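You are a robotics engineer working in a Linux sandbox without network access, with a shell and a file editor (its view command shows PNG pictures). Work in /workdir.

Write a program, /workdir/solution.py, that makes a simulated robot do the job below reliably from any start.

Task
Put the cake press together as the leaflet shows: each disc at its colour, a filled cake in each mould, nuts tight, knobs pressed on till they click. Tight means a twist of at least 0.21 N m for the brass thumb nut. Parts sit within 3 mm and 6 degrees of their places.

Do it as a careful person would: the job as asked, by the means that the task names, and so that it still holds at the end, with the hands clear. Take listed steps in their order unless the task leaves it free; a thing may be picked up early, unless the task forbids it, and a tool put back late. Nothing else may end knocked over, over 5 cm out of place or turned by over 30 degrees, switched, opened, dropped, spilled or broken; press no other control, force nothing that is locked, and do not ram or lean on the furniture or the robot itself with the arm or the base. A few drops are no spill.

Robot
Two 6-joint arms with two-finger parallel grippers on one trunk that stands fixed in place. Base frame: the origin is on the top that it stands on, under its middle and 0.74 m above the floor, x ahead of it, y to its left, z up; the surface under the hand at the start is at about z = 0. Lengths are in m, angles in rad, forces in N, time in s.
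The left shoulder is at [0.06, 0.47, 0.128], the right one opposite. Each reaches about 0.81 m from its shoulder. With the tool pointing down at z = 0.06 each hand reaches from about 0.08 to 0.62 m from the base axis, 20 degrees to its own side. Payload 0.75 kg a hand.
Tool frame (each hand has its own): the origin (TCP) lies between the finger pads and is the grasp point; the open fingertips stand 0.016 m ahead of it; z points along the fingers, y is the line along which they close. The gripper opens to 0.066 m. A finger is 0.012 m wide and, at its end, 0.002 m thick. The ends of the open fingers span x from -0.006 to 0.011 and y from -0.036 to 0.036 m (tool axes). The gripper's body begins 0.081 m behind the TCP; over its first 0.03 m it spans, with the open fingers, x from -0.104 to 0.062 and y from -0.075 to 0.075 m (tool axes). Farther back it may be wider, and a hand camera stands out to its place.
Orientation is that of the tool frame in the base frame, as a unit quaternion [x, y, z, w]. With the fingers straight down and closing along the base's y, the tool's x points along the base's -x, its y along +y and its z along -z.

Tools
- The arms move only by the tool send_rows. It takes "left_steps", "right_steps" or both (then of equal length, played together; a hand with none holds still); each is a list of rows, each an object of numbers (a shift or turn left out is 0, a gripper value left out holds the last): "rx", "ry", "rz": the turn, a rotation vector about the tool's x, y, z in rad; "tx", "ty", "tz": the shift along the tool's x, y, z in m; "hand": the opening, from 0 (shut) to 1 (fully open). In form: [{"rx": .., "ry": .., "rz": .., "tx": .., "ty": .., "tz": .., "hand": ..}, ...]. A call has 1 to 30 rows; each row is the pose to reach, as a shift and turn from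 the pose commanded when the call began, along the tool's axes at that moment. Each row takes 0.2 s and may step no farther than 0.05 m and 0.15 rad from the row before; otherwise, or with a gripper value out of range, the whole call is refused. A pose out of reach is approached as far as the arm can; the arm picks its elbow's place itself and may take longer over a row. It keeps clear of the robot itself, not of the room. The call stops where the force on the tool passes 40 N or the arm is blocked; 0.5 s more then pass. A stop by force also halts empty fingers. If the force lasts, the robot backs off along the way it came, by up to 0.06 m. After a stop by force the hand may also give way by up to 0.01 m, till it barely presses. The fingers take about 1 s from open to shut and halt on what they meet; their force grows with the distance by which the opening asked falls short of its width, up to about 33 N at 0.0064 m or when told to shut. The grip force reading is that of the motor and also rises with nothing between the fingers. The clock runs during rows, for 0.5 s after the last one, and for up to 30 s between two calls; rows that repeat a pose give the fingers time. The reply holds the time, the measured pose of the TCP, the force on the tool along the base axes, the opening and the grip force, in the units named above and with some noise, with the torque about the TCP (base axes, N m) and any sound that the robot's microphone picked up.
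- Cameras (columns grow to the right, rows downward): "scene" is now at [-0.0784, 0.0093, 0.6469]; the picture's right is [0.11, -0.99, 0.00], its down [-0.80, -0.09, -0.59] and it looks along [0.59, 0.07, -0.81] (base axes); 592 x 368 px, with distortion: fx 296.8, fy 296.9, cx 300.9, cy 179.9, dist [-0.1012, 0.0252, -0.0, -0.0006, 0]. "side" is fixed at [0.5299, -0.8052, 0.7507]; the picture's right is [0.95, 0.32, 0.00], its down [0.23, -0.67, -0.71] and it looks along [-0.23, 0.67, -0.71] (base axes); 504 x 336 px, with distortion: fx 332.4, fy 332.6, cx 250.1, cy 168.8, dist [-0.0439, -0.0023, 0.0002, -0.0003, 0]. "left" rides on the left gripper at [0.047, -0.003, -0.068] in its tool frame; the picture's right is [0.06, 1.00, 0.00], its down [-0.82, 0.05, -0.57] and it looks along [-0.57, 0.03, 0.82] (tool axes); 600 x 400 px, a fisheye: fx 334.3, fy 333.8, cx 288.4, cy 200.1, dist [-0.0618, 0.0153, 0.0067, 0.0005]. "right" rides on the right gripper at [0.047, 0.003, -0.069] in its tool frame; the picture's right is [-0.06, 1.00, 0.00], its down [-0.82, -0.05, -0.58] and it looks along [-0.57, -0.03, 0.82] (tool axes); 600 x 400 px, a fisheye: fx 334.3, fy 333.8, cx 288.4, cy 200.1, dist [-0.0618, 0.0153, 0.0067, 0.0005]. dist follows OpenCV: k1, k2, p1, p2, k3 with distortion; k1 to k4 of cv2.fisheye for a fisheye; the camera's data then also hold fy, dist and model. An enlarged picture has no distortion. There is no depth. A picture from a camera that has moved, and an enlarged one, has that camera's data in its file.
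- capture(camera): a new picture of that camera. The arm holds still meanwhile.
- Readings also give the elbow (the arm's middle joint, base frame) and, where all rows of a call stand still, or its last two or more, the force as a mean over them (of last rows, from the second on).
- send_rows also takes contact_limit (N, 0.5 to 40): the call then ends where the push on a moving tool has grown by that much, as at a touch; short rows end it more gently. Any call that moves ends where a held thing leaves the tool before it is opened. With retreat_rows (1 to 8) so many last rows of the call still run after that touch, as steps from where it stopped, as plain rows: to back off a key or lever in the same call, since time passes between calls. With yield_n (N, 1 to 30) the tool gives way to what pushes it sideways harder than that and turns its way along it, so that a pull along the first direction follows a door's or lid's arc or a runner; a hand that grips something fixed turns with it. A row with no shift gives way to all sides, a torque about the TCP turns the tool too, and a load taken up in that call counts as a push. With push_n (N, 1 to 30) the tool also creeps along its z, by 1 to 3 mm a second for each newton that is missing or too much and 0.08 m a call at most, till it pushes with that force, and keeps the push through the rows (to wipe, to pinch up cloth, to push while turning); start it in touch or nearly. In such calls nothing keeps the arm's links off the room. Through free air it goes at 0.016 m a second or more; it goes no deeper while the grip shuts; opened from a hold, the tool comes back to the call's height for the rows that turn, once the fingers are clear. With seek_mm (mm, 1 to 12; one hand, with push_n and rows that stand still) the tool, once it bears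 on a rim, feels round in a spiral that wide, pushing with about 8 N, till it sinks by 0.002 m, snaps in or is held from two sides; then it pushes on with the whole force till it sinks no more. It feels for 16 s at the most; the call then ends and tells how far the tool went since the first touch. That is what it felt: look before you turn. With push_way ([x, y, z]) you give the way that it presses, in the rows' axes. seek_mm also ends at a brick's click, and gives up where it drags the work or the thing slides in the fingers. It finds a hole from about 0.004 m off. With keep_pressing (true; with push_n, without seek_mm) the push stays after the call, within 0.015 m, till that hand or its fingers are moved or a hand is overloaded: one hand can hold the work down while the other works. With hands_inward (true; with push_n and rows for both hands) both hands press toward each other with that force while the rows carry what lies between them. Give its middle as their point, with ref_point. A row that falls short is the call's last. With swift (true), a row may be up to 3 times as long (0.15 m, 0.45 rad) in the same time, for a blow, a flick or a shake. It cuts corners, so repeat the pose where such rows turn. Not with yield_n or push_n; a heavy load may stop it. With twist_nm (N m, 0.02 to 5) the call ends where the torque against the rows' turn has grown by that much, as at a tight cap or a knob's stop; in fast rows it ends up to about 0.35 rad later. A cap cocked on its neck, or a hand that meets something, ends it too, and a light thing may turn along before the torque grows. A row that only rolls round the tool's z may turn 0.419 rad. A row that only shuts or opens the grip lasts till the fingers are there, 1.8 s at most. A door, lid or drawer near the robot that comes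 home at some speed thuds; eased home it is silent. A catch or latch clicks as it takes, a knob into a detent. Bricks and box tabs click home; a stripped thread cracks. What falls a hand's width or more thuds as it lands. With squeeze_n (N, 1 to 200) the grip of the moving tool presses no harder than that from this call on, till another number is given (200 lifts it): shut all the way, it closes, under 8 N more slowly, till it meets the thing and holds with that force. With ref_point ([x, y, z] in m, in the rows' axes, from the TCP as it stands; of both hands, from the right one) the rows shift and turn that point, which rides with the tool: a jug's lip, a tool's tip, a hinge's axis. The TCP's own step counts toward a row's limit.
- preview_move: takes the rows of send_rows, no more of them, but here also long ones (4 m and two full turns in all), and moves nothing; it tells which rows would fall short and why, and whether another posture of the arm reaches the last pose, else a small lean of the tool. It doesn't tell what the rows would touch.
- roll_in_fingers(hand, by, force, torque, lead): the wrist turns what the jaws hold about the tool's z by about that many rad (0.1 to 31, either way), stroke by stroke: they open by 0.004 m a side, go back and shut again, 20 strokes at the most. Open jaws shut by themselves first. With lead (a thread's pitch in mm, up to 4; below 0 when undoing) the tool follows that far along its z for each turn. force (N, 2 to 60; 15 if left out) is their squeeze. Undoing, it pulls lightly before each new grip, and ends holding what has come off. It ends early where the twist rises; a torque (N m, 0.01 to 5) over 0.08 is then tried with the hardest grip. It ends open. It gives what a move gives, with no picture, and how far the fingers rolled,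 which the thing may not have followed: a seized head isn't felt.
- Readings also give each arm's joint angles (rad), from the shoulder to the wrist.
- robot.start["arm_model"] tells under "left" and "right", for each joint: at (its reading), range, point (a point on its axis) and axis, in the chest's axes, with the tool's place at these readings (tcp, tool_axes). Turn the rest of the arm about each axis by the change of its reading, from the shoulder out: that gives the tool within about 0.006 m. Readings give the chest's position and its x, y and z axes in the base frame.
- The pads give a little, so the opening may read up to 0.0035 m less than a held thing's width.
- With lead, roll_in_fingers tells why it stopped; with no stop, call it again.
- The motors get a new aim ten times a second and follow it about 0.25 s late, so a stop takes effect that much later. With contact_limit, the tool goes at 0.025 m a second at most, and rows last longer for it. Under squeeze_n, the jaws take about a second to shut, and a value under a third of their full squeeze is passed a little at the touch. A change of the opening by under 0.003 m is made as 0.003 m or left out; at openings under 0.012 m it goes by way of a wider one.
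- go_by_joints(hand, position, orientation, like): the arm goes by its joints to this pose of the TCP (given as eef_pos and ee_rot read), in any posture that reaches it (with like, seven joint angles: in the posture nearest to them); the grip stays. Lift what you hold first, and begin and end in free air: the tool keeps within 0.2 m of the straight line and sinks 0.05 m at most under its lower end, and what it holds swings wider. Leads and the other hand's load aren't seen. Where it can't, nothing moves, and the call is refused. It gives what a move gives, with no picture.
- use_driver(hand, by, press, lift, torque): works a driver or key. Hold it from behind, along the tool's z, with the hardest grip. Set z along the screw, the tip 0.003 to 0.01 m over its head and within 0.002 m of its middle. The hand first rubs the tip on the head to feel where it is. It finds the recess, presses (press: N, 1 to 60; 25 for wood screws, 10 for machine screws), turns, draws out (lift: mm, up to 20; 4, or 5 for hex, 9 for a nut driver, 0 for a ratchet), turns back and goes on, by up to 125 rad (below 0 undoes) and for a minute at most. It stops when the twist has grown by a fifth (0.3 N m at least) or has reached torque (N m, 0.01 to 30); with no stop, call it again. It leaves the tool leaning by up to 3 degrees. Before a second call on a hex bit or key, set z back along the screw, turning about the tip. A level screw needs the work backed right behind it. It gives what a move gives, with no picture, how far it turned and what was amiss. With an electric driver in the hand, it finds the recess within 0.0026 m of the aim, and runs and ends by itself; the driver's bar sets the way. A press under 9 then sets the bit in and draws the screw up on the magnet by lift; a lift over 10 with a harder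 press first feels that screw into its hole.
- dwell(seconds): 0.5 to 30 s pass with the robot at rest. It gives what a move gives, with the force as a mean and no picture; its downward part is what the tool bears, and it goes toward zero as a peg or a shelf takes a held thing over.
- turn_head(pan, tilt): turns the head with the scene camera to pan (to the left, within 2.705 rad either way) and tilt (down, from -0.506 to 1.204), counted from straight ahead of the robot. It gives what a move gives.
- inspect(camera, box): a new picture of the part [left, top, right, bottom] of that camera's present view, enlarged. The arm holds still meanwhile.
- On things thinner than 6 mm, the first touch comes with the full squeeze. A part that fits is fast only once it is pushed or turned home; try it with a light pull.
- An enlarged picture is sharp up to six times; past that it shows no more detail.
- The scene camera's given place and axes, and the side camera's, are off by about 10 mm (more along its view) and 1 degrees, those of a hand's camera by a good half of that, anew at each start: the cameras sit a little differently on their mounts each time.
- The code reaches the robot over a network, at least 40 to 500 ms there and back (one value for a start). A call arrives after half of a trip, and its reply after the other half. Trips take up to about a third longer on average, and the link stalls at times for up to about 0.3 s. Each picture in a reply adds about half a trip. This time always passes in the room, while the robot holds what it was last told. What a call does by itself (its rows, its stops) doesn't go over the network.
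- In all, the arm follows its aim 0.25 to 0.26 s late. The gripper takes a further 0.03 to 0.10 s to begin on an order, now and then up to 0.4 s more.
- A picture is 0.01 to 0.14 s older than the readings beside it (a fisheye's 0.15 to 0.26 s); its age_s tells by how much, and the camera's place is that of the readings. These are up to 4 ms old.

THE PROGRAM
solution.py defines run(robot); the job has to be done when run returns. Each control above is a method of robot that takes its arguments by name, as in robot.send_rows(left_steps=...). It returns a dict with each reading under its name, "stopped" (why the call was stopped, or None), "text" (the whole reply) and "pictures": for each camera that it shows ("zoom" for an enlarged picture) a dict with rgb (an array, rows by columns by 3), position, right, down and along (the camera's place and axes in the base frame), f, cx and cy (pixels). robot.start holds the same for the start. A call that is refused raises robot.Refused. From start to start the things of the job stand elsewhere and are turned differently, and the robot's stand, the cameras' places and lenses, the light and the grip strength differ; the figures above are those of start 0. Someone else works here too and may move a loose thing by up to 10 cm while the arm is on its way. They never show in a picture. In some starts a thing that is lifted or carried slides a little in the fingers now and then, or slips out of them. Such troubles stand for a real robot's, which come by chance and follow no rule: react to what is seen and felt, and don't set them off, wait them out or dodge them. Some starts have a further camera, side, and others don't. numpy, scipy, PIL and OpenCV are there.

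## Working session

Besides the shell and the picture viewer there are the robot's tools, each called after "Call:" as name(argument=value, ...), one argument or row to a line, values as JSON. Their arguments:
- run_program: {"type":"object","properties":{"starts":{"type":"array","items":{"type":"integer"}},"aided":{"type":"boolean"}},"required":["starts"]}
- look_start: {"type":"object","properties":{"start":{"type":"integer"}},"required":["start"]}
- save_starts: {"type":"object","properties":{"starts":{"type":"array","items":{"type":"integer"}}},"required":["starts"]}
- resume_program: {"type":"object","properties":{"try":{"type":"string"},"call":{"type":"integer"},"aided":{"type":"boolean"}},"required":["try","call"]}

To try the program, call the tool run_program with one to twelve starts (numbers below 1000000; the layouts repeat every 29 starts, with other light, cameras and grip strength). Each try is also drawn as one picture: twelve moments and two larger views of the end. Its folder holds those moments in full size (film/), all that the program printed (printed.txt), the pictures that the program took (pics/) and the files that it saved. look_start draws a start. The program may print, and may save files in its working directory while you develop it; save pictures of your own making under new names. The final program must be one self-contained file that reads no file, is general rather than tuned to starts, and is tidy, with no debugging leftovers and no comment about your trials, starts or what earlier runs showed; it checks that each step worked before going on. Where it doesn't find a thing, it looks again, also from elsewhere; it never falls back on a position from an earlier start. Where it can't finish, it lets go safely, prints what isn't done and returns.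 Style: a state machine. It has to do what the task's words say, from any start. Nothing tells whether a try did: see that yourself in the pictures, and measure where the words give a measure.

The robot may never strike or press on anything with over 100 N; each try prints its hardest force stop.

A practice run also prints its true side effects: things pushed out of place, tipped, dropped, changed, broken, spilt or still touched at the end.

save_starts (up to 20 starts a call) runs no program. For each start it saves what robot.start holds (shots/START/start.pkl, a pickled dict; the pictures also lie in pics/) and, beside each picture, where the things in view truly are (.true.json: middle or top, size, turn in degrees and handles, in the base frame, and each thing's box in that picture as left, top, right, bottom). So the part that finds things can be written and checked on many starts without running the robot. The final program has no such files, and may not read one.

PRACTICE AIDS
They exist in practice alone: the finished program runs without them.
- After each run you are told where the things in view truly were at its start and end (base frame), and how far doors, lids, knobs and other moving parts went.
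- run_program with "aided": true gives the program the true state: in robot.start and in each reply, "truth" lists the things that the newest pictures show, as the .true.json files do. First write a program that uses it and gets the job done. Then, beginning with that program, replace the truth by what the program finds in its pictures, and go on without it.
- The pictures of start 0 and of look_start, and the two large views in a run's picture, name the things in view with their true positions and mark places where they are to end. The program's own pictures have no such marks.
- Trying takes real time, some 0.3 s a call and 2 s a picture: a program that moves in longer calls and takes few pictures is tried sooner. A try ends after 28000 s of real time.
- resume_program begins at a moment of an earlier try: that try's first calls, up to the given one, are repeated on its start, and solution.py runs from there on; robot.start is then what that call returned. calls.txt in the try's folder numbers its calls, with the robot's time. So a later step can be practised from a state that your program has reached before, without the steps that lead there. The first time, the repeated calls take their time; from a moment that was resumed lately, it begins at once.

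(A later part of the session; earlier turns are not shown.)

View /workdir/view/a.png

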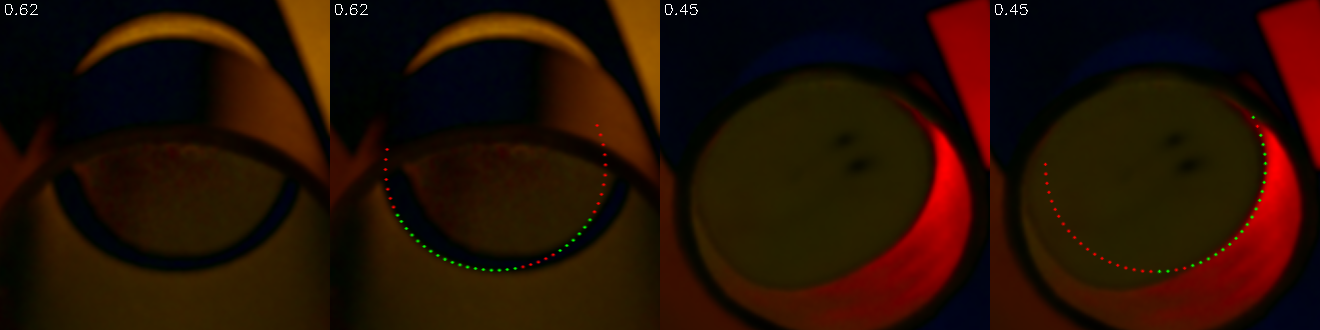

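```bash
cd /workdir && wc -l src/*.py
```

```text
   14 src/00_head.py
   76 src/10_geometry.py
  138 src/20_shapes.py
  138 src/25_parts.py
  191 src/30_vision.py
  163 src/35_measure.py
  331 src/40_arm.py
  130 src/50_bench.py
  290 src/60_plan.py
  495 src/70_machine.py
 1966 total
```

```bash
cd /workdir && cat src/00_head.py src/10_geometry.py src/20_shapes.py src/25_parts.py
```

```text
"""Assembles the cake press with two arms."""

import itertools
from collections import Counter
from contextlib import suppress
from copy import copy
from dataclasses import dataclass, replace
from enum import Enum
from functools import cache, partial

import cv2
import numpy as np
from scipy.optimize import least_squares
from scipy.spatial.transform import Rotation
# ---------------------------------------------------------------------------
# Rigid motions
# ---------------------------------------------------------------------------

MM = 0.001
DEG = np.pi / 180
UP = np.array([0.0, 0.0, 1.0])


def rotation(vector):
    """The rotation matrix of a rotation vector."""
    return cv2.Rodrigues(np.asarray(vector, float))[0]


def rotation_vector(matrix):
    return Rotation.from_matrix(matrix).as_rotvec()


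def pose(matrix=None, place=None):
    result = np.eye(4)
    if matrix is not None:
        result[:3, :3] = matrix
    if place is not None:
        result[:3, 3] = place
    return result


def upright(x, y, z=0.0, yaw=0.0):
    return pose(rotation([0, 0, yaw]), [x, y, z])


def inverse(frame):
    return pose(frame[:3, :3].T, -frame[:3, :3].T @ frame[:3, 3])


def apply(frame, points):
    return np.asarray(points, float) @ frame[:3, :3].T + frame[:3, 3]


def shifted(frame, shift):
    return pose(frame[:3, :3], frame[:3, 3] + shift)


def nudged(frame, twist):
    """The frame shifted by twist[:3] and turned about its own origin by twist[3:]."""
    return pose(rotation(twist[3:]) @ frame[:3, :3], frame[:3, 3] + twist[:3])


def difference(frame, reference):
    """The twist that nudges the reference into the frame."""
    turn = rotation_vector(frame[:3, :3] @ reference[:3, :3].T)
    return np.r_[frame[:3, 3] - reference[:3, 3], turn]


def length(vectors):
    return np.linalg.norm(vectors, axis=-1)


def unit(vectors):
    vectors = np.asarray(vectors, float)
    return vectors / np.maximum(length(vectors)[..., None], 1e-12)


def wrapped(angle):
    return (angle + np.pi) % (2 * np.pi) - np.pi


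def yaw_of(frame):
    return float(np.arctan2(frame[1, 0], frame[0, 0]))


def lean_of(frame):
    """The angle between the frame's z axis and the vertical."""
    return float(np.arccos(np.clip(frame[2, 2], -1, 1)))


# ---------------------------------------------------------------------------
# Shapes of the parts
# ---------------------------------------------------------------------------

class Shape:
    """A part as the edges that a camera sees of it and the solids that it fills.

    Sizes are given in millimetres, in a frame whose origin is the middle of the underside.
    """

    def __init__(self, spacing=2.0, roughness=1.0):
        self.spacing = spacing
        self.roughness = roughness   # how many times farther its edges stray than those of a machined part
        self.points = np.zeros((0, 3))
        self.tangents = np.zeros((0, 3))
        self.walls = []
        self.bulges = []
        self.cylinders = []
        self.boxes = []

    def _add(self, points, tangents):
        self.points = np.vstack([self.points, points * MM])
        self.tangents = np.vstack([self.tangents, tangents])
        return self

    def circle(self, radius, z, at=(0, 0)):
        count = max(12, int(2 * np.pi * radius / self.spacing))
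        angle = np.arange(count) * 2 * np.pi / count
        cos, sin = np.cos(angle), np.sin(angle)
        points = np.c_[at[0] + radius * cos, at[1] + radius * sin, np.full(count, z)]
        return self._add(points, np.c_[-sin, cos, np.zeros(count)])

    def line(self, start, end, spacing=None):
        start, end = np.array(start, float), np.array(end, float)
        count = max(2, int(length(end - start) / (spacing or self.spacing)) - 1)
        share = (np.arange(count)[:, None] + 1) / (count + 1)
        return self._add(start + share * (end - start), np.tile(unit(end - start), (count, 1)))

    def rectangle(self, xs, ys, z, spacing=None):
        corners = [(xs[0], ys[0], z), (xs[1], ys[0], z), (xs[1], ys[1], z), (xs[0], ys[1], z)]
        for index in range(4):
            self.line(corners[index - 1], corners[index], spacing)
        return self

    def cylinder(self, radius, low, high, at=(0, 0), bore=0.0, outlined=True):
        self.cylinders.append(np.array([at[0], at[1], radius, low, high, bore]) * MM)
        if outlined:
            self.walls.append(np.array([at[0], at[1], radius, low, high]) * MM)
        return self

    def bulge(self, radius, z, rounding, stretch=(1, 1, 1)):
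        """A wall that is widest at the height z and rounds off above and below."""
        self.bulges.append(((radius - rounding) * MM, z * MM, rounding * MM, np.array(stretch)))
        return self

    def box(self, xs, ys, zs):
        self.boxes.append(np.array([xs, ys, zs], float).T * MM)
        return self

    def outline(self, eye):
        """Points on the edges and silhouettes seen from the eye, and the tangents there."""
        points, tangents = [self.points], [self.tangents]
        for x, y, radius, low, high in self.walls:
            distance = np.hypot(eye[0] - x, eye[1] - y)
            if distance < 1.2 * radius:
                continue
            count = max(1, int((high - low) / (self.spacing * MM)) - 1)
            heights = low + (np.arange(count) + 1) / (count + 1) * (high - low)
            for side in (-1, 1):
                angle = np.arctan2(eye[1] - y, eye[0] - x) + side * np.arccos(radius / distance)
                foot = [x + radius * np.cos(angle), y + radius * np.sin(angle), 0]
                points.append(foot + heights[:, None] * UP)
                tangents.append(np.tile(side * UP, (count, 1)))
        points, tangents = np.vstack(points), np.vstack(tangents)
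        seen = ~self.hides(eye, points, -0.15 * MM)
        points, tangents = points[seen], tangents[seen]
        for core, z, rounding, stretch in self.bulges:
            angle = np.arange(0, 2 * np.pi, self.spacing * MM / (core + rounding))
            outward = np.c_[np.cos(angle), np.sin(angle), 0 * angle]
            away, above = outward @ (eye / stretch) - core, eye[2] / stretch[2] - z
            slope = (np.arctan2(above, away) - np.arccos(rounding / np.hypot(away, above)))[:, None]
            rim = stretch * (outward * (core + rounding * np.cos(slope)) + UP * (z + rounding * np.sin(slope)))
            points = np.vstack([points, rim])
            tangents = np.vstack([tangents, unit(np.roll(rim, -1, 0) - np.roll(rim, 1, 0))])
        return points, tangents

    def hides(self, eye, points, margin):
        """Which points the solids, grown by the margin, hide from the eye."""
        way = points - eye
        way[np.abs(way) < 1e-9] = 1e-9
        hidden = np.zeros(len(points), bool)
        skin = 0.15 * MM
        for x, y, radius, low, high, bore in self.cylinders:
            ends = (np.array([[low + skin], [high - skin]]) - eye[2]) / way[:, 2]
            enter, leave = circle_crossings(eye[:2] - (x, y), way[:, :2], radius + margin)
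            enter = np.maximum(np.maximum(enter, ends.min(0)), 0)
            leave = np.minimum(np.minimum(leave, ends.max(0)), 1)
            inside = enter < leave
            if bore:
                first, last = circle_crossings(eye[:2] - (x, y), way[:, :2], bore - margin)
                inside &= (enter < first) | (leave > last)
            hidden |= inside
        for box in self.boxes:
            grown = box + np.array([[-1], [1]]) * [margin, margin, -skin]
            ends = (grown[:, None] - eye) / way
            hidden |= np.maximum(ends.min(0).max(1), 0) < np.minimum(ends.max(0).min(1), 1)
        return hidden

    def bounds(self):
        """The lowest and the highest corner of a box round the solids."""
        corners = [corner for box in self.boxes for corner in box]
        for x, y, radius, low, high, _ in self.cylinders:
            corners += [(x - radius, y - radius, low), (x + radius, y + radius, high)]
        return np.min(corners, 0), np.max(corners, 0)

    def distance(self, points):
        """How far each point is from the solids, counting bores as filled."""
        nearest = np.full(points.shape[:-1], np.inf)
        for x, y, radius, low, high, _ in self.cylinders:
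            across = np.hypot(points[..., 0] - x, points[..., 1] - y) - radius
            along = np.maximum(low - points[..., 2], points[..., 2] - high)
            outside = np.hypot(np.maximum(across, 0), np.maximum(along, 0))
            nearest = np.minimum(nearest, outside + np.minimum(np.maximum(across, along), 0))
        for box in self.boxes:
            excess = np.maximum(box[0] - points, points - box[1])
            outside = length(np.maximum(excess, 0))
            nearest = np.minimum(nearest, outside + np.minimum(excess.max(-1), 0))
        return nearest


def circle_crossings(start, ways, radius):
    """Where lines from one start enter and leave a circle about the origin."""
    square = (ways ** 2).sum(1)
    middle = -(ways @ start) / square
    half = np.sqrt(np.maximum(middle ** 2 - (start @ start - radius ** 2) / square, 0))
    return middle - half, middle + half




STATIONS = (82, 0, -82)
POSTS = (138, -138)
MARK_X = -43
SHOULDERS = {"left": (60, 470), "right": (60, -470)}


def plate_shape():
    shape = Shape().box((-55.9, 42.1), (-158.1, 158.1), (0, 15.8)).box((-13, 13), (-180, 180), (0, 9))
    for z in (1.4, 15.1):
        shape.rectangle((-55.3, 41.4), (-157.5, 157.5), z, spacing=3)
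    for y in STATIONS:
        shape.rectangle((MARK_X - 8, MARK_X + 8.1), (y - 22, y + 22), 16.4)
        shape.cylinder(4.8, 16, 20, (0, y)).cylinder(3.15, 16, 22.3, (0, y), outlined=False)
        shape.circle(4.8, 20, (0, y)).circle(3.15, 22.3, (0, y))
    for y in POSTS:
        shape.cylinder(9, 16, 102.1, (0, y)).cylinder(3.8, 102.1, 124, (0, y))
        shape.circle(9, 16.3, (0, y)).circle(9, 102.1, (0, y)).circle(3, 125, (0, y))
    return shape


def bar_shape():
    shape = Shape().box((-16, 16), (-155, 155), (0, 12))
    for z in (0, 12):
        shape.rectangle((-16, 16), (-155, 155), z, spacing=3)
    for y in STATIONS + POSTS:
        shape.circle(7.05 if y in STATIONS else 4.7, 12, (0, y))
    return shape


def cake_shape(radius, widest, squash=1.0):
    shape = Shape(roughness=2).cylinder(24, 0, 26, outlined=False)
    return shape.bulge(radius, widest / 1.62, 8, (1, squash, 1.62))


def tray_shape():
    shape = Shape().box((-128, 128), (-55, 55), (0, 4))
    for side in (-1, 1):
        shape.box(sorted((side * 116, side * 128)), (-55, 55), (0, 12))
        shape.box((-128, 128), sorted((side * 44, side * 55)), (0, 12))
    return shape


def stand_shape():
    """The fixed parts of the robot: the feet of the arms and the pole of the head."""
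    shape = Shape().cylinder(50, 0, 55, outlined=False).box((-35, 40), (-35, 35), (0, 110))
    for z in range(100, 600, 50):
        shape.cylinder(32, z, z + 50, (34 - 0.35 * z, 0), outlined=False)
    for x, y in SHOULDERS.values():
        inward = -np.sign(y)
        shape.cylinder(101, 0, 10, (x, y), outlined=False).cylinder(72, 0, 85, (x, y), outlined=False)
        shape.cylinder(60, 0, 165, (x, y), outlined=False).box((x - 200, x), (y - 55, y + 55), (0, 80))
        shape.line((x - 42, y + inward * 101.3, 0), (x + 42, y + inward * 101.3, 0))
        shape.line((x - 42, y + inward * 101.3, 0), (x - 88, y + inward * 55.3, 0))
        shape.line((x + 42, y + inward * 101.3, 0), (x + 101.3, y + inward * 42, 0))
        shape.line((x + 101.5, y - 42, 10), (x + 101.5, y + 42, 10))
    return shape


PLATE = plate_shape()
STAND = stand_shape()
TRAY = tray_shape()
TRAY_FLOOR = 0.004
LEAFLET = Shape().box((-3, 100), (-215, 215), (0, 300))
LEAFLET_LEAN = 33 * DEG
WALL = Shape().box((750, 900), (-900, 900), (0, 900))
TABLE = np.array([[-0.075, -0.64], [0.74, 0.64]])
WOOD = np.array([0.75, 0.60, 0.40])


@dataclass(frozen=True, eq=False)
class Kind:
    """A kind of part: what it looks like, how it is held and where it goes (m)."""

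    name: str
    shape: Shape
    places: tuple   # along the plate, in mm
    ring: tuple     # radius and height of its clearest circle
    width: float    # between the fingers
    hold: float     # height of the fingertips over its underside
    seat: float     # height of its underside when in place
    entry: float    # height of its underside where it meets what it fits onto
    mass: float
    fall: float = 0.0    # how far over its seat the fingers have to let go
    perch: float = 0.0   # how far over its seat it rests till it is screwed or pressed home

    @property
    def height(self):
        return self.shape.bounds()[1][2]


DISC = Kind("disc", Shape().cylinder(25.6, 1.2, 11.7).cylinder(23.8, 11.7, 14, outlined=False)
            .circle(25.6, 1.2).circle(25.6, 11.7).circle(23.8, 14),
            STATIONS, (0.0255, 0.012), width=0.0512, hold=0.004, seat=0.016, entry=0.0225, mass=0.03)
MOULD = Kind("mould", Shape().cylinder(28.9, 0, 50, bore=26.55)
             .circle(28.9, 0).circle(26.55, 0).circle(28.9, 50).circle(26.55, 50),
             STATIONS, (0.028, 0.05), width=0.0578, hold=0.032, seat=0.016, entry=0.03, mass=0.08)
CAKE = Kind("cake", cake_shape(24, 9),
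            STATIONS, (0.026, 0.013), width=0.048, hold=0.017, seat=0.03, entry=0.066, mass=0.04, fall=0.024)
PLUNGER = Kind("plunger", Shape().cylinder(25.6, 0.5, 11.7).cylinder(5.95, 11.7, 101)
               .cylinder(3.85, 101, 110).cylinder(2, 110, 114, outlined=False)
               .circle(25.6, 0.5).circle(25.6, 11.7).circle(5.95, 11.7).circle(5.95, 101),
               STATIONS, (0.0256, 0.0117), width=0.0119, hold=0.06, seat=0.056, entry=0.066, mass=0.06)
BAR = Kind("bar", bar_shape(),
           (0,), (0.007, 0.012), width=0.032, hold=0.003, seat=0.102, entry=0.17, mass=0.25)
NUT = Kind("nut", Shape(1.5).cylinder(14.3, 7.8, 18.1).cylinder(9, 0, 7.8)
           .circle(14.3, 7.8).circle(14.3, 18.1).circle(4.3, 18.1),
           POSTS, (0.0143, 0.018), width=0.029, hold=0.007, seat=0.114, entry=0.125, mass=0.04, perch=0.0075)
KNOB = Kind("knob", Shape(1.5).cylinder(15.9, 10.8, 19.8).cylinder(14, 19.8, 25, outlined=False)
            .cylinder(9, 0, 10.8, outlined=False).circle(15.9, 10.8).circle(15.9, 19.8).circle(14, 25),
            STATIONS, (0.0165, 0.018), width=0.032, hold=0.01, seat=0.157, entry=0.17, mass=0.02, perch=0.002)
KINDS = (DISC, MOULD, CAKE, PLUNGER, BAR, NUT, KNOB)
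CAKE_GRIP = 0.042   # the opening that holds a cake with about 2 N
HELD_CAKE = cake_shape(24, 9, 0.89)
SUNK_CAKE = cake_shape(23.5, 12)   # as it looks at the bottom of a mould
MOULD_MOUTH = Shape().cylinder(60, 49, 50, bore=27, outlined=False)


@dataclass(eq=False)
class Thing:
    """A shape at a pose in the room."""

    shape: Shape
    frame: np.ndarray
    kind: Kind = None
    colour: np.ndarray = None
    match: float = 0.0   # the share of its outline that a picture bore out

    @property
    def place(self):
        return self.frame[:3, 3]

    def moved(self, motion):
        return replace(self, frame=motion @ self.frame)

    def distance(self, points):
        return self.shape.distance(apply(inverse(self.frame), points))
```

```bash
cd /workdir && cat src/30_vision.py src/35_measure.py
```

```text
# ---------------------------------------------------------------------------
# Pictures, and fitting shapes to the edges in them
# ---------------------------------------------------------------------------

class View:
    """A picture with its lens, the pose given for its camera and the best estimate of that pose."""

    def __init__(self, picture, blur=0.7):
        self.rgb = cv2.GaussianBlur(np.asarray(picture["rgb"], np.float32), (0, 0), blur)
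        self.size = np.array(self.rgb.shape[1::-1])
        self.focal = np.array([picture["f"], picture.get("fy", picture["f"])])
        self.centre = np.array([picture["cx"], picture["cy"]])
        self.model = picture.get("model")
        self.dist = np.array(picture.get("dist", np.zeros(5)), float)
        axes = np.array([picture["right"], picture["down"], picture["along"]]).T
        self.given = pose(Rotation.from_matrix(axes).as_matrix(), picture["position"])
        self.camera = self.given
        self.gain = np.ones(3)
        self.blocked = np.zeros(self.rgb.shape[:2], bool)
        self._directions = {}

    def pixels(self, points):
        """Where points of the camera's frame lie in the picture."""
        x, y, z = np.moveaxis(points, -1, 0)
        k = self.dist
        if self.model == "fisheye":
            radius = np.maximum(np.hypot(x, y), 1e-12)
            angle = np.minimum(np.arctan2(radius, z), 1.5)
            scale = angle * np.polyval([k[3], k[2], k[1], k[0], 1], angle ** 2) / radius
            x, y = x * scale, y * scale
        else:
            x, y = x / np.maximum(z, 1e-3), y / np.maximum(z, 1e-3)
            if self.model:
                square = np.minimum(x * x + y * y, 4.0)
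                scale = np.polyval([k[4], k[1], k[0], 1], square)
                x, y = (x * scale + 2 * k[2] * x * y + k[3] * (square + 2 * x * x),
                        y * scale + 2 * k[3] * x * y + k[2] * (square + 2 * y * y))
        return np.stack([x, y], -1) * self.focal + self.centre

    def project(self, points):
        """Where points of the room lie in the picture."""
        return self.pixels(apply(inverse(self.camera), points))

    def rays(self, pixels):
        """The directions, in the camera's frame, in which pixels look."""
        flat = (np.asarray(pixels, float).reshape(-1, 2) - self.centre) / self.focal
        if self.model == "fisheye":
            radius = angle = length(flat)
            for _ in range(8):
                angle = radius / np.polyval([*self.dist[::-1], 1], angle ** 2)
            return np.c_[unit(flat) * np.sin(angle)[:, None], np.cos(angle)]
        if self.model:
            flat = cv2.undistortPointsIter(flat[:, None], np.eye(3), self.dist, None, None,
                                           (cv2.TERM_CRITERIA_COUNT, 30, 0))[:, 0]
        return unit(np.c_[flat, np.ones(len(flat))])

    def on_level(self, pixels, height):
        """The points of the room at that height which the pixels show."""
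        rays, eye = self.rays(pixels) @ self.camera[:3, :3].T, self.camera[:3, 3]
        return eye + rays * (height - eye[2]) / rays[:, 2:]

    def shows(self, pixels, border=3):
        """Which pixels are in the picture and not covered by the robot."""
        inside = ((pixels > border) & (pixels < self.size - 1 - border)).all(-1)
        spots = np.clip(np.round(pixels), 0, self.size - 1).astype(int)
        return inside & ~self.blocked[spots[..., 1], spots[..., 0]]

    def unshaded(self):
        """The view with nothing but its hues, so that light and shade make no edges."""
        view = copy(self)
        levels = np.log(cv2.GaussianBlur(self.rgb, (0, 0), 0.7) + 6)
        view.rgb, view._directions = 250 * (levels - levels.mean(-1, keepdims=True)), {}
        return view

    def directions(self, blur):
        if blur not in self._directions:
            field = edge_directions(self.rgb)
            field[self.blocked] = 0
            self._directions[blur] = cv2.GaussianBlur(field, (0, 0), blur)
        return self._directions[blur]

    def edges_near(self, pixels, normals, reach):
        """For each pixel, the offset along its normal to the best edge, and that edge's weight."""
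        steps = np.arange(-np.ceil(reach) - 1, np.ceil(reach) + 1.1, 0.5)
        line = pixels[:, None] + steps[:, None] * normals[:, None]
        aside = (normals[:, ::-1] * (1, -1))[:, None]
        left, middle, right = (sample(self.rgb, line + side * aside) for side in (-1, 0, 1))
        profile = (left + middle + right) / 3
        across = length(profile[:, 2:] - profile[:, :-2])
        along = length(right - left)[:, 2:-2] / 2
        before, peak, after = across[:, :-2], across[:, 1:-1], across[:, 2:]
        steps = steps[2:-2]
        is_edge = (peak >= before) & (peak > after) & (peak > 2.5) & (along < 0.6 * peak)
        merit = is_edge * np.sqrt(peak) * np.exp(-(steps / reach) ** 2)
        best = np.arange(len(pixels)), merit.argmax(1)
        bend = np.minimum(before[best] - 2 * peak[best] + after[best], -1e-6)
        offset = steps[best[1]] + np.clip(0.25 * (before[best] - after[best]) / bend, -0.5, 0.5)
        return offset, is_edge[best] * peak[best] ** 2 / (peak[best] ** 2 + 36)


def sample(image, pixels):
    """The image's values at a two-dimensional array of pixels."""
    return cv2.remap(image, pixels.astype(np.float32), None, cv2.INTER_LINEAR)


def edge_directions(rgb, faint=4.0):
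    """Cosine and sine of twice the direction across the edge at each pixel; small where faint."""
    dx = cv2.Sobel(rgb, cv2.CV_32F, 1, 0, scale=1 / 8)
    dy = cv2.Sobel(rgb, cv2.CV_32F, 0, 1, scale=1 / 8)
    xx, yy, xy = (dx * dx).sum(-1), (dy * dy).sum(-1), (dx * dy).sum(-1)
    return np.dstack([xx - yy, 2 * xy]) / (xx + yy + faint ** 2)[..., None]


class Outline:
    """The edges of a shape in one view; placing maps the unknowns to its pose before the camera."""

    def __init__(self, view, points, tangents, placing):
        self.view, self.points, self.tangents, self.placing = view, points, tangents, placing

    def thinned(self, count):
        step = max(1, len(self.points) // count)
        return Outline(self.view, self.points[::step], self.tangents[::step], self.placing)

    def pixels(self, unknowns):
        return self.view.pixels(apply(self.placing(unknowns), self.points))

    def drawn(self, unknowns):
        """The outline's pixels and its normals there."""
        frame = self.placing(unknowns)
        pixels = self.view.pixels(apply(frame, self.points))
        ahead = self.view.pixels(apply(frame, self.points + 1e-5 * self.tangents))
        return pixels, unit(ahead - pixels)[:, ::-1] * (1, -1)

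    def likeness(self, trials, blur):
        """How well the outline runs along edges of the picture, for each trial of the unknowns."""
        scores = []
        ends = np.stack([self.points, self.points + 1e-5 * self.tangents])[:, None]
        for batch in np.array_split(trials, len(trials) // 500 + 1):
            frames = np.array([self.placing(trial) for trial in batch])
            pixels, ahead = self.view.pixels(ends @ frames[:, :3, :3].transpose(0, 2, 1)
                                             + frames[:, None, :3, 3])
            x, y = np.moveaxis(ahead - pixels, -1, 0)
            cos, sin = np.moveaxis(sample(self.view.directions(blur), pixels), -1, 0)
            scores.append((((y * y - x * x) * cos - 2 * x * y * sin) / (x * x + y * y + 1e-18)).sum(1))
        return np.concatenate(scores)

    def promising(self, trials, blur, count):
        """The trials that look most like the picture, each well apart from the better ones."""
        chosen = []
        for trial in trials[np.argsort(-self.likeness(trials, blur))[:40 * count]]:
            if len(chosen) < count and all(length(self.pixels(trial) - self.pixels(other)).mean() > 2 * blur
                                           for other in chosen):
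                chosen.append(trial)
        return chosen

    def matched(self, unknowns, within=1.2):
        """Which of the outline's points have an edge of the picture at them."""
        offset, weight = self.view.edges_near(*self.drawn(unknowns), 2 * within)
        return (np.abs(offset) < within) & (weight > 0.2)


def fit(outlines, start, spread, reaches):
    """Draws the outlines onto the edges near them, searching less far in each round.

    spread holds the standard deviations of the unknowns about zero.
    Returns the unknowns and their covariance.
    """
    unknowns = np.array(start, float)
    prior = np.diag(np.asarray(spread, float) ** -2.0)
    information = prior
    outlines = [outline for outline in outlines if len(outline.points)]
    for reach in reaches if outlines else ():
        slopes, offsets, weights = [], [], []
        for outline in outlines:
            pixels, normals = outline.drawn(unknowns)
            offset, weight = outline.view.edges_near(pixels, normals, reach)
            moved = [outline.pixels(unknowns + step) for step in 1e-6 * np.eye(len(unknowns))]
            slopes.append(((np.array(moved) - pixels) * normals).sum(-1).T / 1e-6)
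            offsets.append(offset)
            weights.append(weight * outline.view.shows(pixels))
        slopes, offsets, weights = np.vstack(slopes), np.hstack(offsets), np.hstack(weights)
        step = np.zeros(len(unknowns))
        for scale in np.array([1.0, 0.6, 0.4, 0.3, 0.3]) * reach:
            trust = weights / (1 + ((offsets - slopes @ step) / scale) ** 2) ** 2
            weighted = slopes.T * trust / max(1.0, reach / 2) ** 2
            information = weighted @ slopes + prior
            step = np.linalg.solve(information, weighted @ offsets - prior @ unknowns)
        unknowns += step
    return unknowns, np.linalg.inv(information)




def visible_edges(thing, view, others):
    """The thing's edges, in the room's frame, that the view shows past the other things."""
    eye = view.camera[:3, 3]
    points, tangents = thing.shape.outline(apply(inverse(thing.frame), eye))
    points, tangents = apply(thing.frame, points), tangents @ thing.frame[:3, :3].T
    seen = view.shows(view.project(points))
    for other in others:
        if other is not thing and seen.any():
            back = inverse(other.frame)
            seen[seen] = ~other.shape.hides(apply(back, eye), apply(back, points[seen]), 1.5 * MM)
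    return np.hstack([points, tangents])[seen]


def span(limit, step):
    return np.arange(-round(limit / step), round(limit / step) + 1) * step


def twists(**spans):
    """All twists that combine the given values of x, y, z, rx, ry and rz."""
    values = [spans.get(name, (0,)) for name in ("x", "y", "z", "rx", "ry", "rz")]
    return np.array(list(itertools.product(*values)), float)


def register(things, view, pivot, spread, others=(), trials=None, blur=2.0, tries=1):
    """The motion that brings the things to where the view shows them.

    They may shift along and turn about the pivot's axes, each by about its spread. The fit
    begins with the trial twists that look most like the picture. Returns the motion, the
    share of the outline that the picture bears out, and the twist's covariance.
    """
    others = [other for other in others if other not in things]
    spread = np.maximum(spread, 1e-7)
    before, back = inverse(view.camera) @ pivot, inverse(pivot)

    def motion(twist):
        return pivot @ nudged(np.eye(4), twist) @ back

    def outline_at(twist):
        moved = [thing.moved(motion(twist)) for thing in things]
        edges = np.vstack([visible_edges(thing, view, moved + others) for thing in moved])
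        undo = back @ inverse(motion(twist))
        return Outline(view, apply(undo, edges[:, :3]), edges[:, 3:] @ undo[:3, :3].T,
                       lambda unknowns: before @ nudged(np.eye(4), unknowns))

    starts = [np.zeros(6)]
    if trials is not None:
        outline = outline_at(starts[0]).thinned(200)
        if len(outline.points):
            starts = outline.promising(trials, blur, tries)
    best = np.eye(4), 0.0, np.diag(spread ** 2)
    roughness = things[0].shape.roughness
    for twist in starts:
        for reaches in ((2.5 * blur, 2 * blur, 1.5 * blur, 3), (3, 2, 2, 1.5)):
            outline = outline_at(twist)
            twist, covariance = fit([outline], twist, spread, np.maximum(reaches, 1.5 * roughness ** 2))
        if len(outline.points) >= 12:
            match = outline.matched(twist, 1.2 * roughness).sum() / (len(outline.points) + 6)
            if match > best[1]:
                best = motion(twist), match, covariance
    return best


def measure(thing, view, spread, others=(), axes=None, **search):
    """The thing where the view shows it; it turns about its own origin."""
    motion, match, _ = register([thing], view, pose(axes, thing.place), spread, others, **search)
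    return replace(thing.moved(motion), match=match)


def cake_in(mould, view):
    """The cake that lies in the mould, where the view shows it."""
    cake = Thing(SUNK_CAKE, upright(*mould.place[:2], CAKE.seat), CAKE)
    return measure(cake, view.unshaded(), (0.003, 0.003, 0, 0, 0, 0), [Thing(MOULD_MOUTH, mould.frame)],
                   trials=twists(x=span(0.004, 0.001), y=span(0.004, 0.001)))


def colour_at(view, points):
    """The median colour at points of the room, with the table's wood as the measure."""
    pixels = view.project(np.reshape(points, (1, -1, 3)))
    return np.median(sample(view.rgb, pixels)[0], 0) * view.gain


def hue_gap(colour, other):
    """The angle between two colours, whatever their brightness."""
    return float(np.arccos(np.clip(unit(np.add(colour, 0.02)) @ unit(np.add(other, 0.02)), -1, 1)))


def colour_of(part, view):
    radius, height = (0.018, 0.012) if part.kind is BAR else part.kind.ring
    return colour_at(view, apply(part.frame, Shape().circle(0.65 * radius / MM, height / MM).points))


def colour_suits(kind, colour):
    """Whether a part of this kind can have that colour."""
    bright = colour.max()
    return {DISC: bright > 0.25 and colour.min() < 0.7 * bright and hue_gap(colour, WOOD) > 0.15,
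            MOULD: 0.1 < bright < 0.75 and hue_gap(colour, WOOD) < 0.2,
            CAKE: bright > 0.5 and hue_gap(colour, (0.97, 0.88, 0.57)) < 0.08,
            PLUNGER: bright > 0.65 and hue_gap(colour, (1, 0.95, 0.86)) < 0.1,
            BAR: bright > 0.35 and hue_gap(colour, (1, 0.96, 0.9)) < 0.12,
            NUT: bright > 0.25 and hue_gap(colour, (0.8, 0.67, 0.27)) < 0.2,
            KNOB: bright < 0.45 and hue_gap(colour, (1, 0.95, 0.88)) < 0.15}[kind]


def from_above(views):
    """The table as views from one eye show it, redrawn at a millimetre a pixel."""
    eye = views[0].camera[:3, 3]
    low, high = TABLE[0] - 0.03, TABLE[1] + 0.05
    xs, ys = (np.arange(high[axis], low[axis], -MM) for axis in (0, 1))
    grid = np.dstack([*np.meshgrid(xs, ys, indexing="ij"), np.zeros((len(xs), len(ys)))])
    rgb, depth = np.zeros(grid.shape, np.float32), np.zeros(grid.shape[:2])
    for view in views:
        pixels = view.project(grid)
        inside = np.minimum(pixels, view.size - 1 - pixels).min(-1) * view.shows(pixels, 1)
        better = inside > depth
        rgb[better], depth[better] = sample(view.rgb, pixels)[better], inside[better]
    plan = View({"rgb": rgb, "f": eye[2] / MM, "position": eye,
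                 "cx": (high[1] - eye[1]) / MM, "cy": (high[0] - eye[0]) / MM,
                 "right": (0, -1, 0), "down": (-1, 0, 0), "along": (0, 0, -1)}, blur=0.3)
    plan.blocked = cv2.dilate(np.uint8(depth <= 0), np.ones((5, 5))) > 0
    colours = rgb[~plan.blocked][::17]
    warm = colours[colours[:, 0] > 1.2 * colours[:, 2] + 10]
    plan.gain = WOOD / np.median(warm if len(warm) else colours, 0)
    return plan


def ring_centres(plan, radius, height, count):
    """Where the table from above looks most like a circle of that radius and height."""
    eye = plan.camera[:3, 3]
    size = radius / MM * eye[2] / (eye[2] - height)
    x, y = np.meshgrid(*[span(size + 6, 1)] * 2)
    band = np.exp(-0.5 * ((np.hypot(x, y) - size) / 2) ** 2)
    angle = 2 * np.arctan2(y, x)
    score = sum(cv2.filter2D(plan.directions(1.0)[..., index], -1, band * wave(angle))
                for index, wave in enumerate((np.cos, np.sin)))
    rows, columns = np.nonzero((score == cv2.dilate(score, np.ones((7, 7)))) & (score > 0))
    best = np.argsort(-score[rows, columns])[:count]
    return plan.on_level(np.c_[columns[best], rows[best]], height)


def on_table(places, margin=0.0):
    places = np.asarray(places)[..., :2]
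    return ((TABLE[0] + margin < places) & (places < TABLE[1] - margin)).all(-1)


def find_upright(plan, kind, fixtures):
    """What looks like parts of a kind that stand on the table or the tray."""
    radius, height = kind.ring
    floor = TRAY_FLOOR if kind is CAKE else 0.0
    trials = twists(x=span(0.008, 0.002), y=span(0.008, 0.002))
    if kind is BAR:
        trials = twists(rz=span(np.pi / 2, 0.5 * DEG))
    found = []
    for x, y, _ in ring_centres(plan, radius, floor + height, 200):
        part = Thing(kind.shape, upright(x, y, floor), kind)
        known = any(other.match > 0.7 and other.distance(part.place + 0.006 * UP) < 0 for other in found)
        if not known and on_table(part.place) and colour_suits(kind, colour_of(part, plan)):
            part = measure(part, plan, (0.01, 0.01, 0, 0, 0, 3 * (kind is BAR)), fixtures, trials=trials, tries=3)
            part.colour = colour_of(part, plan)
            if part.match > 0.45 and colour_suits(kind, part.colour):
                found.append(part)
    return found
```

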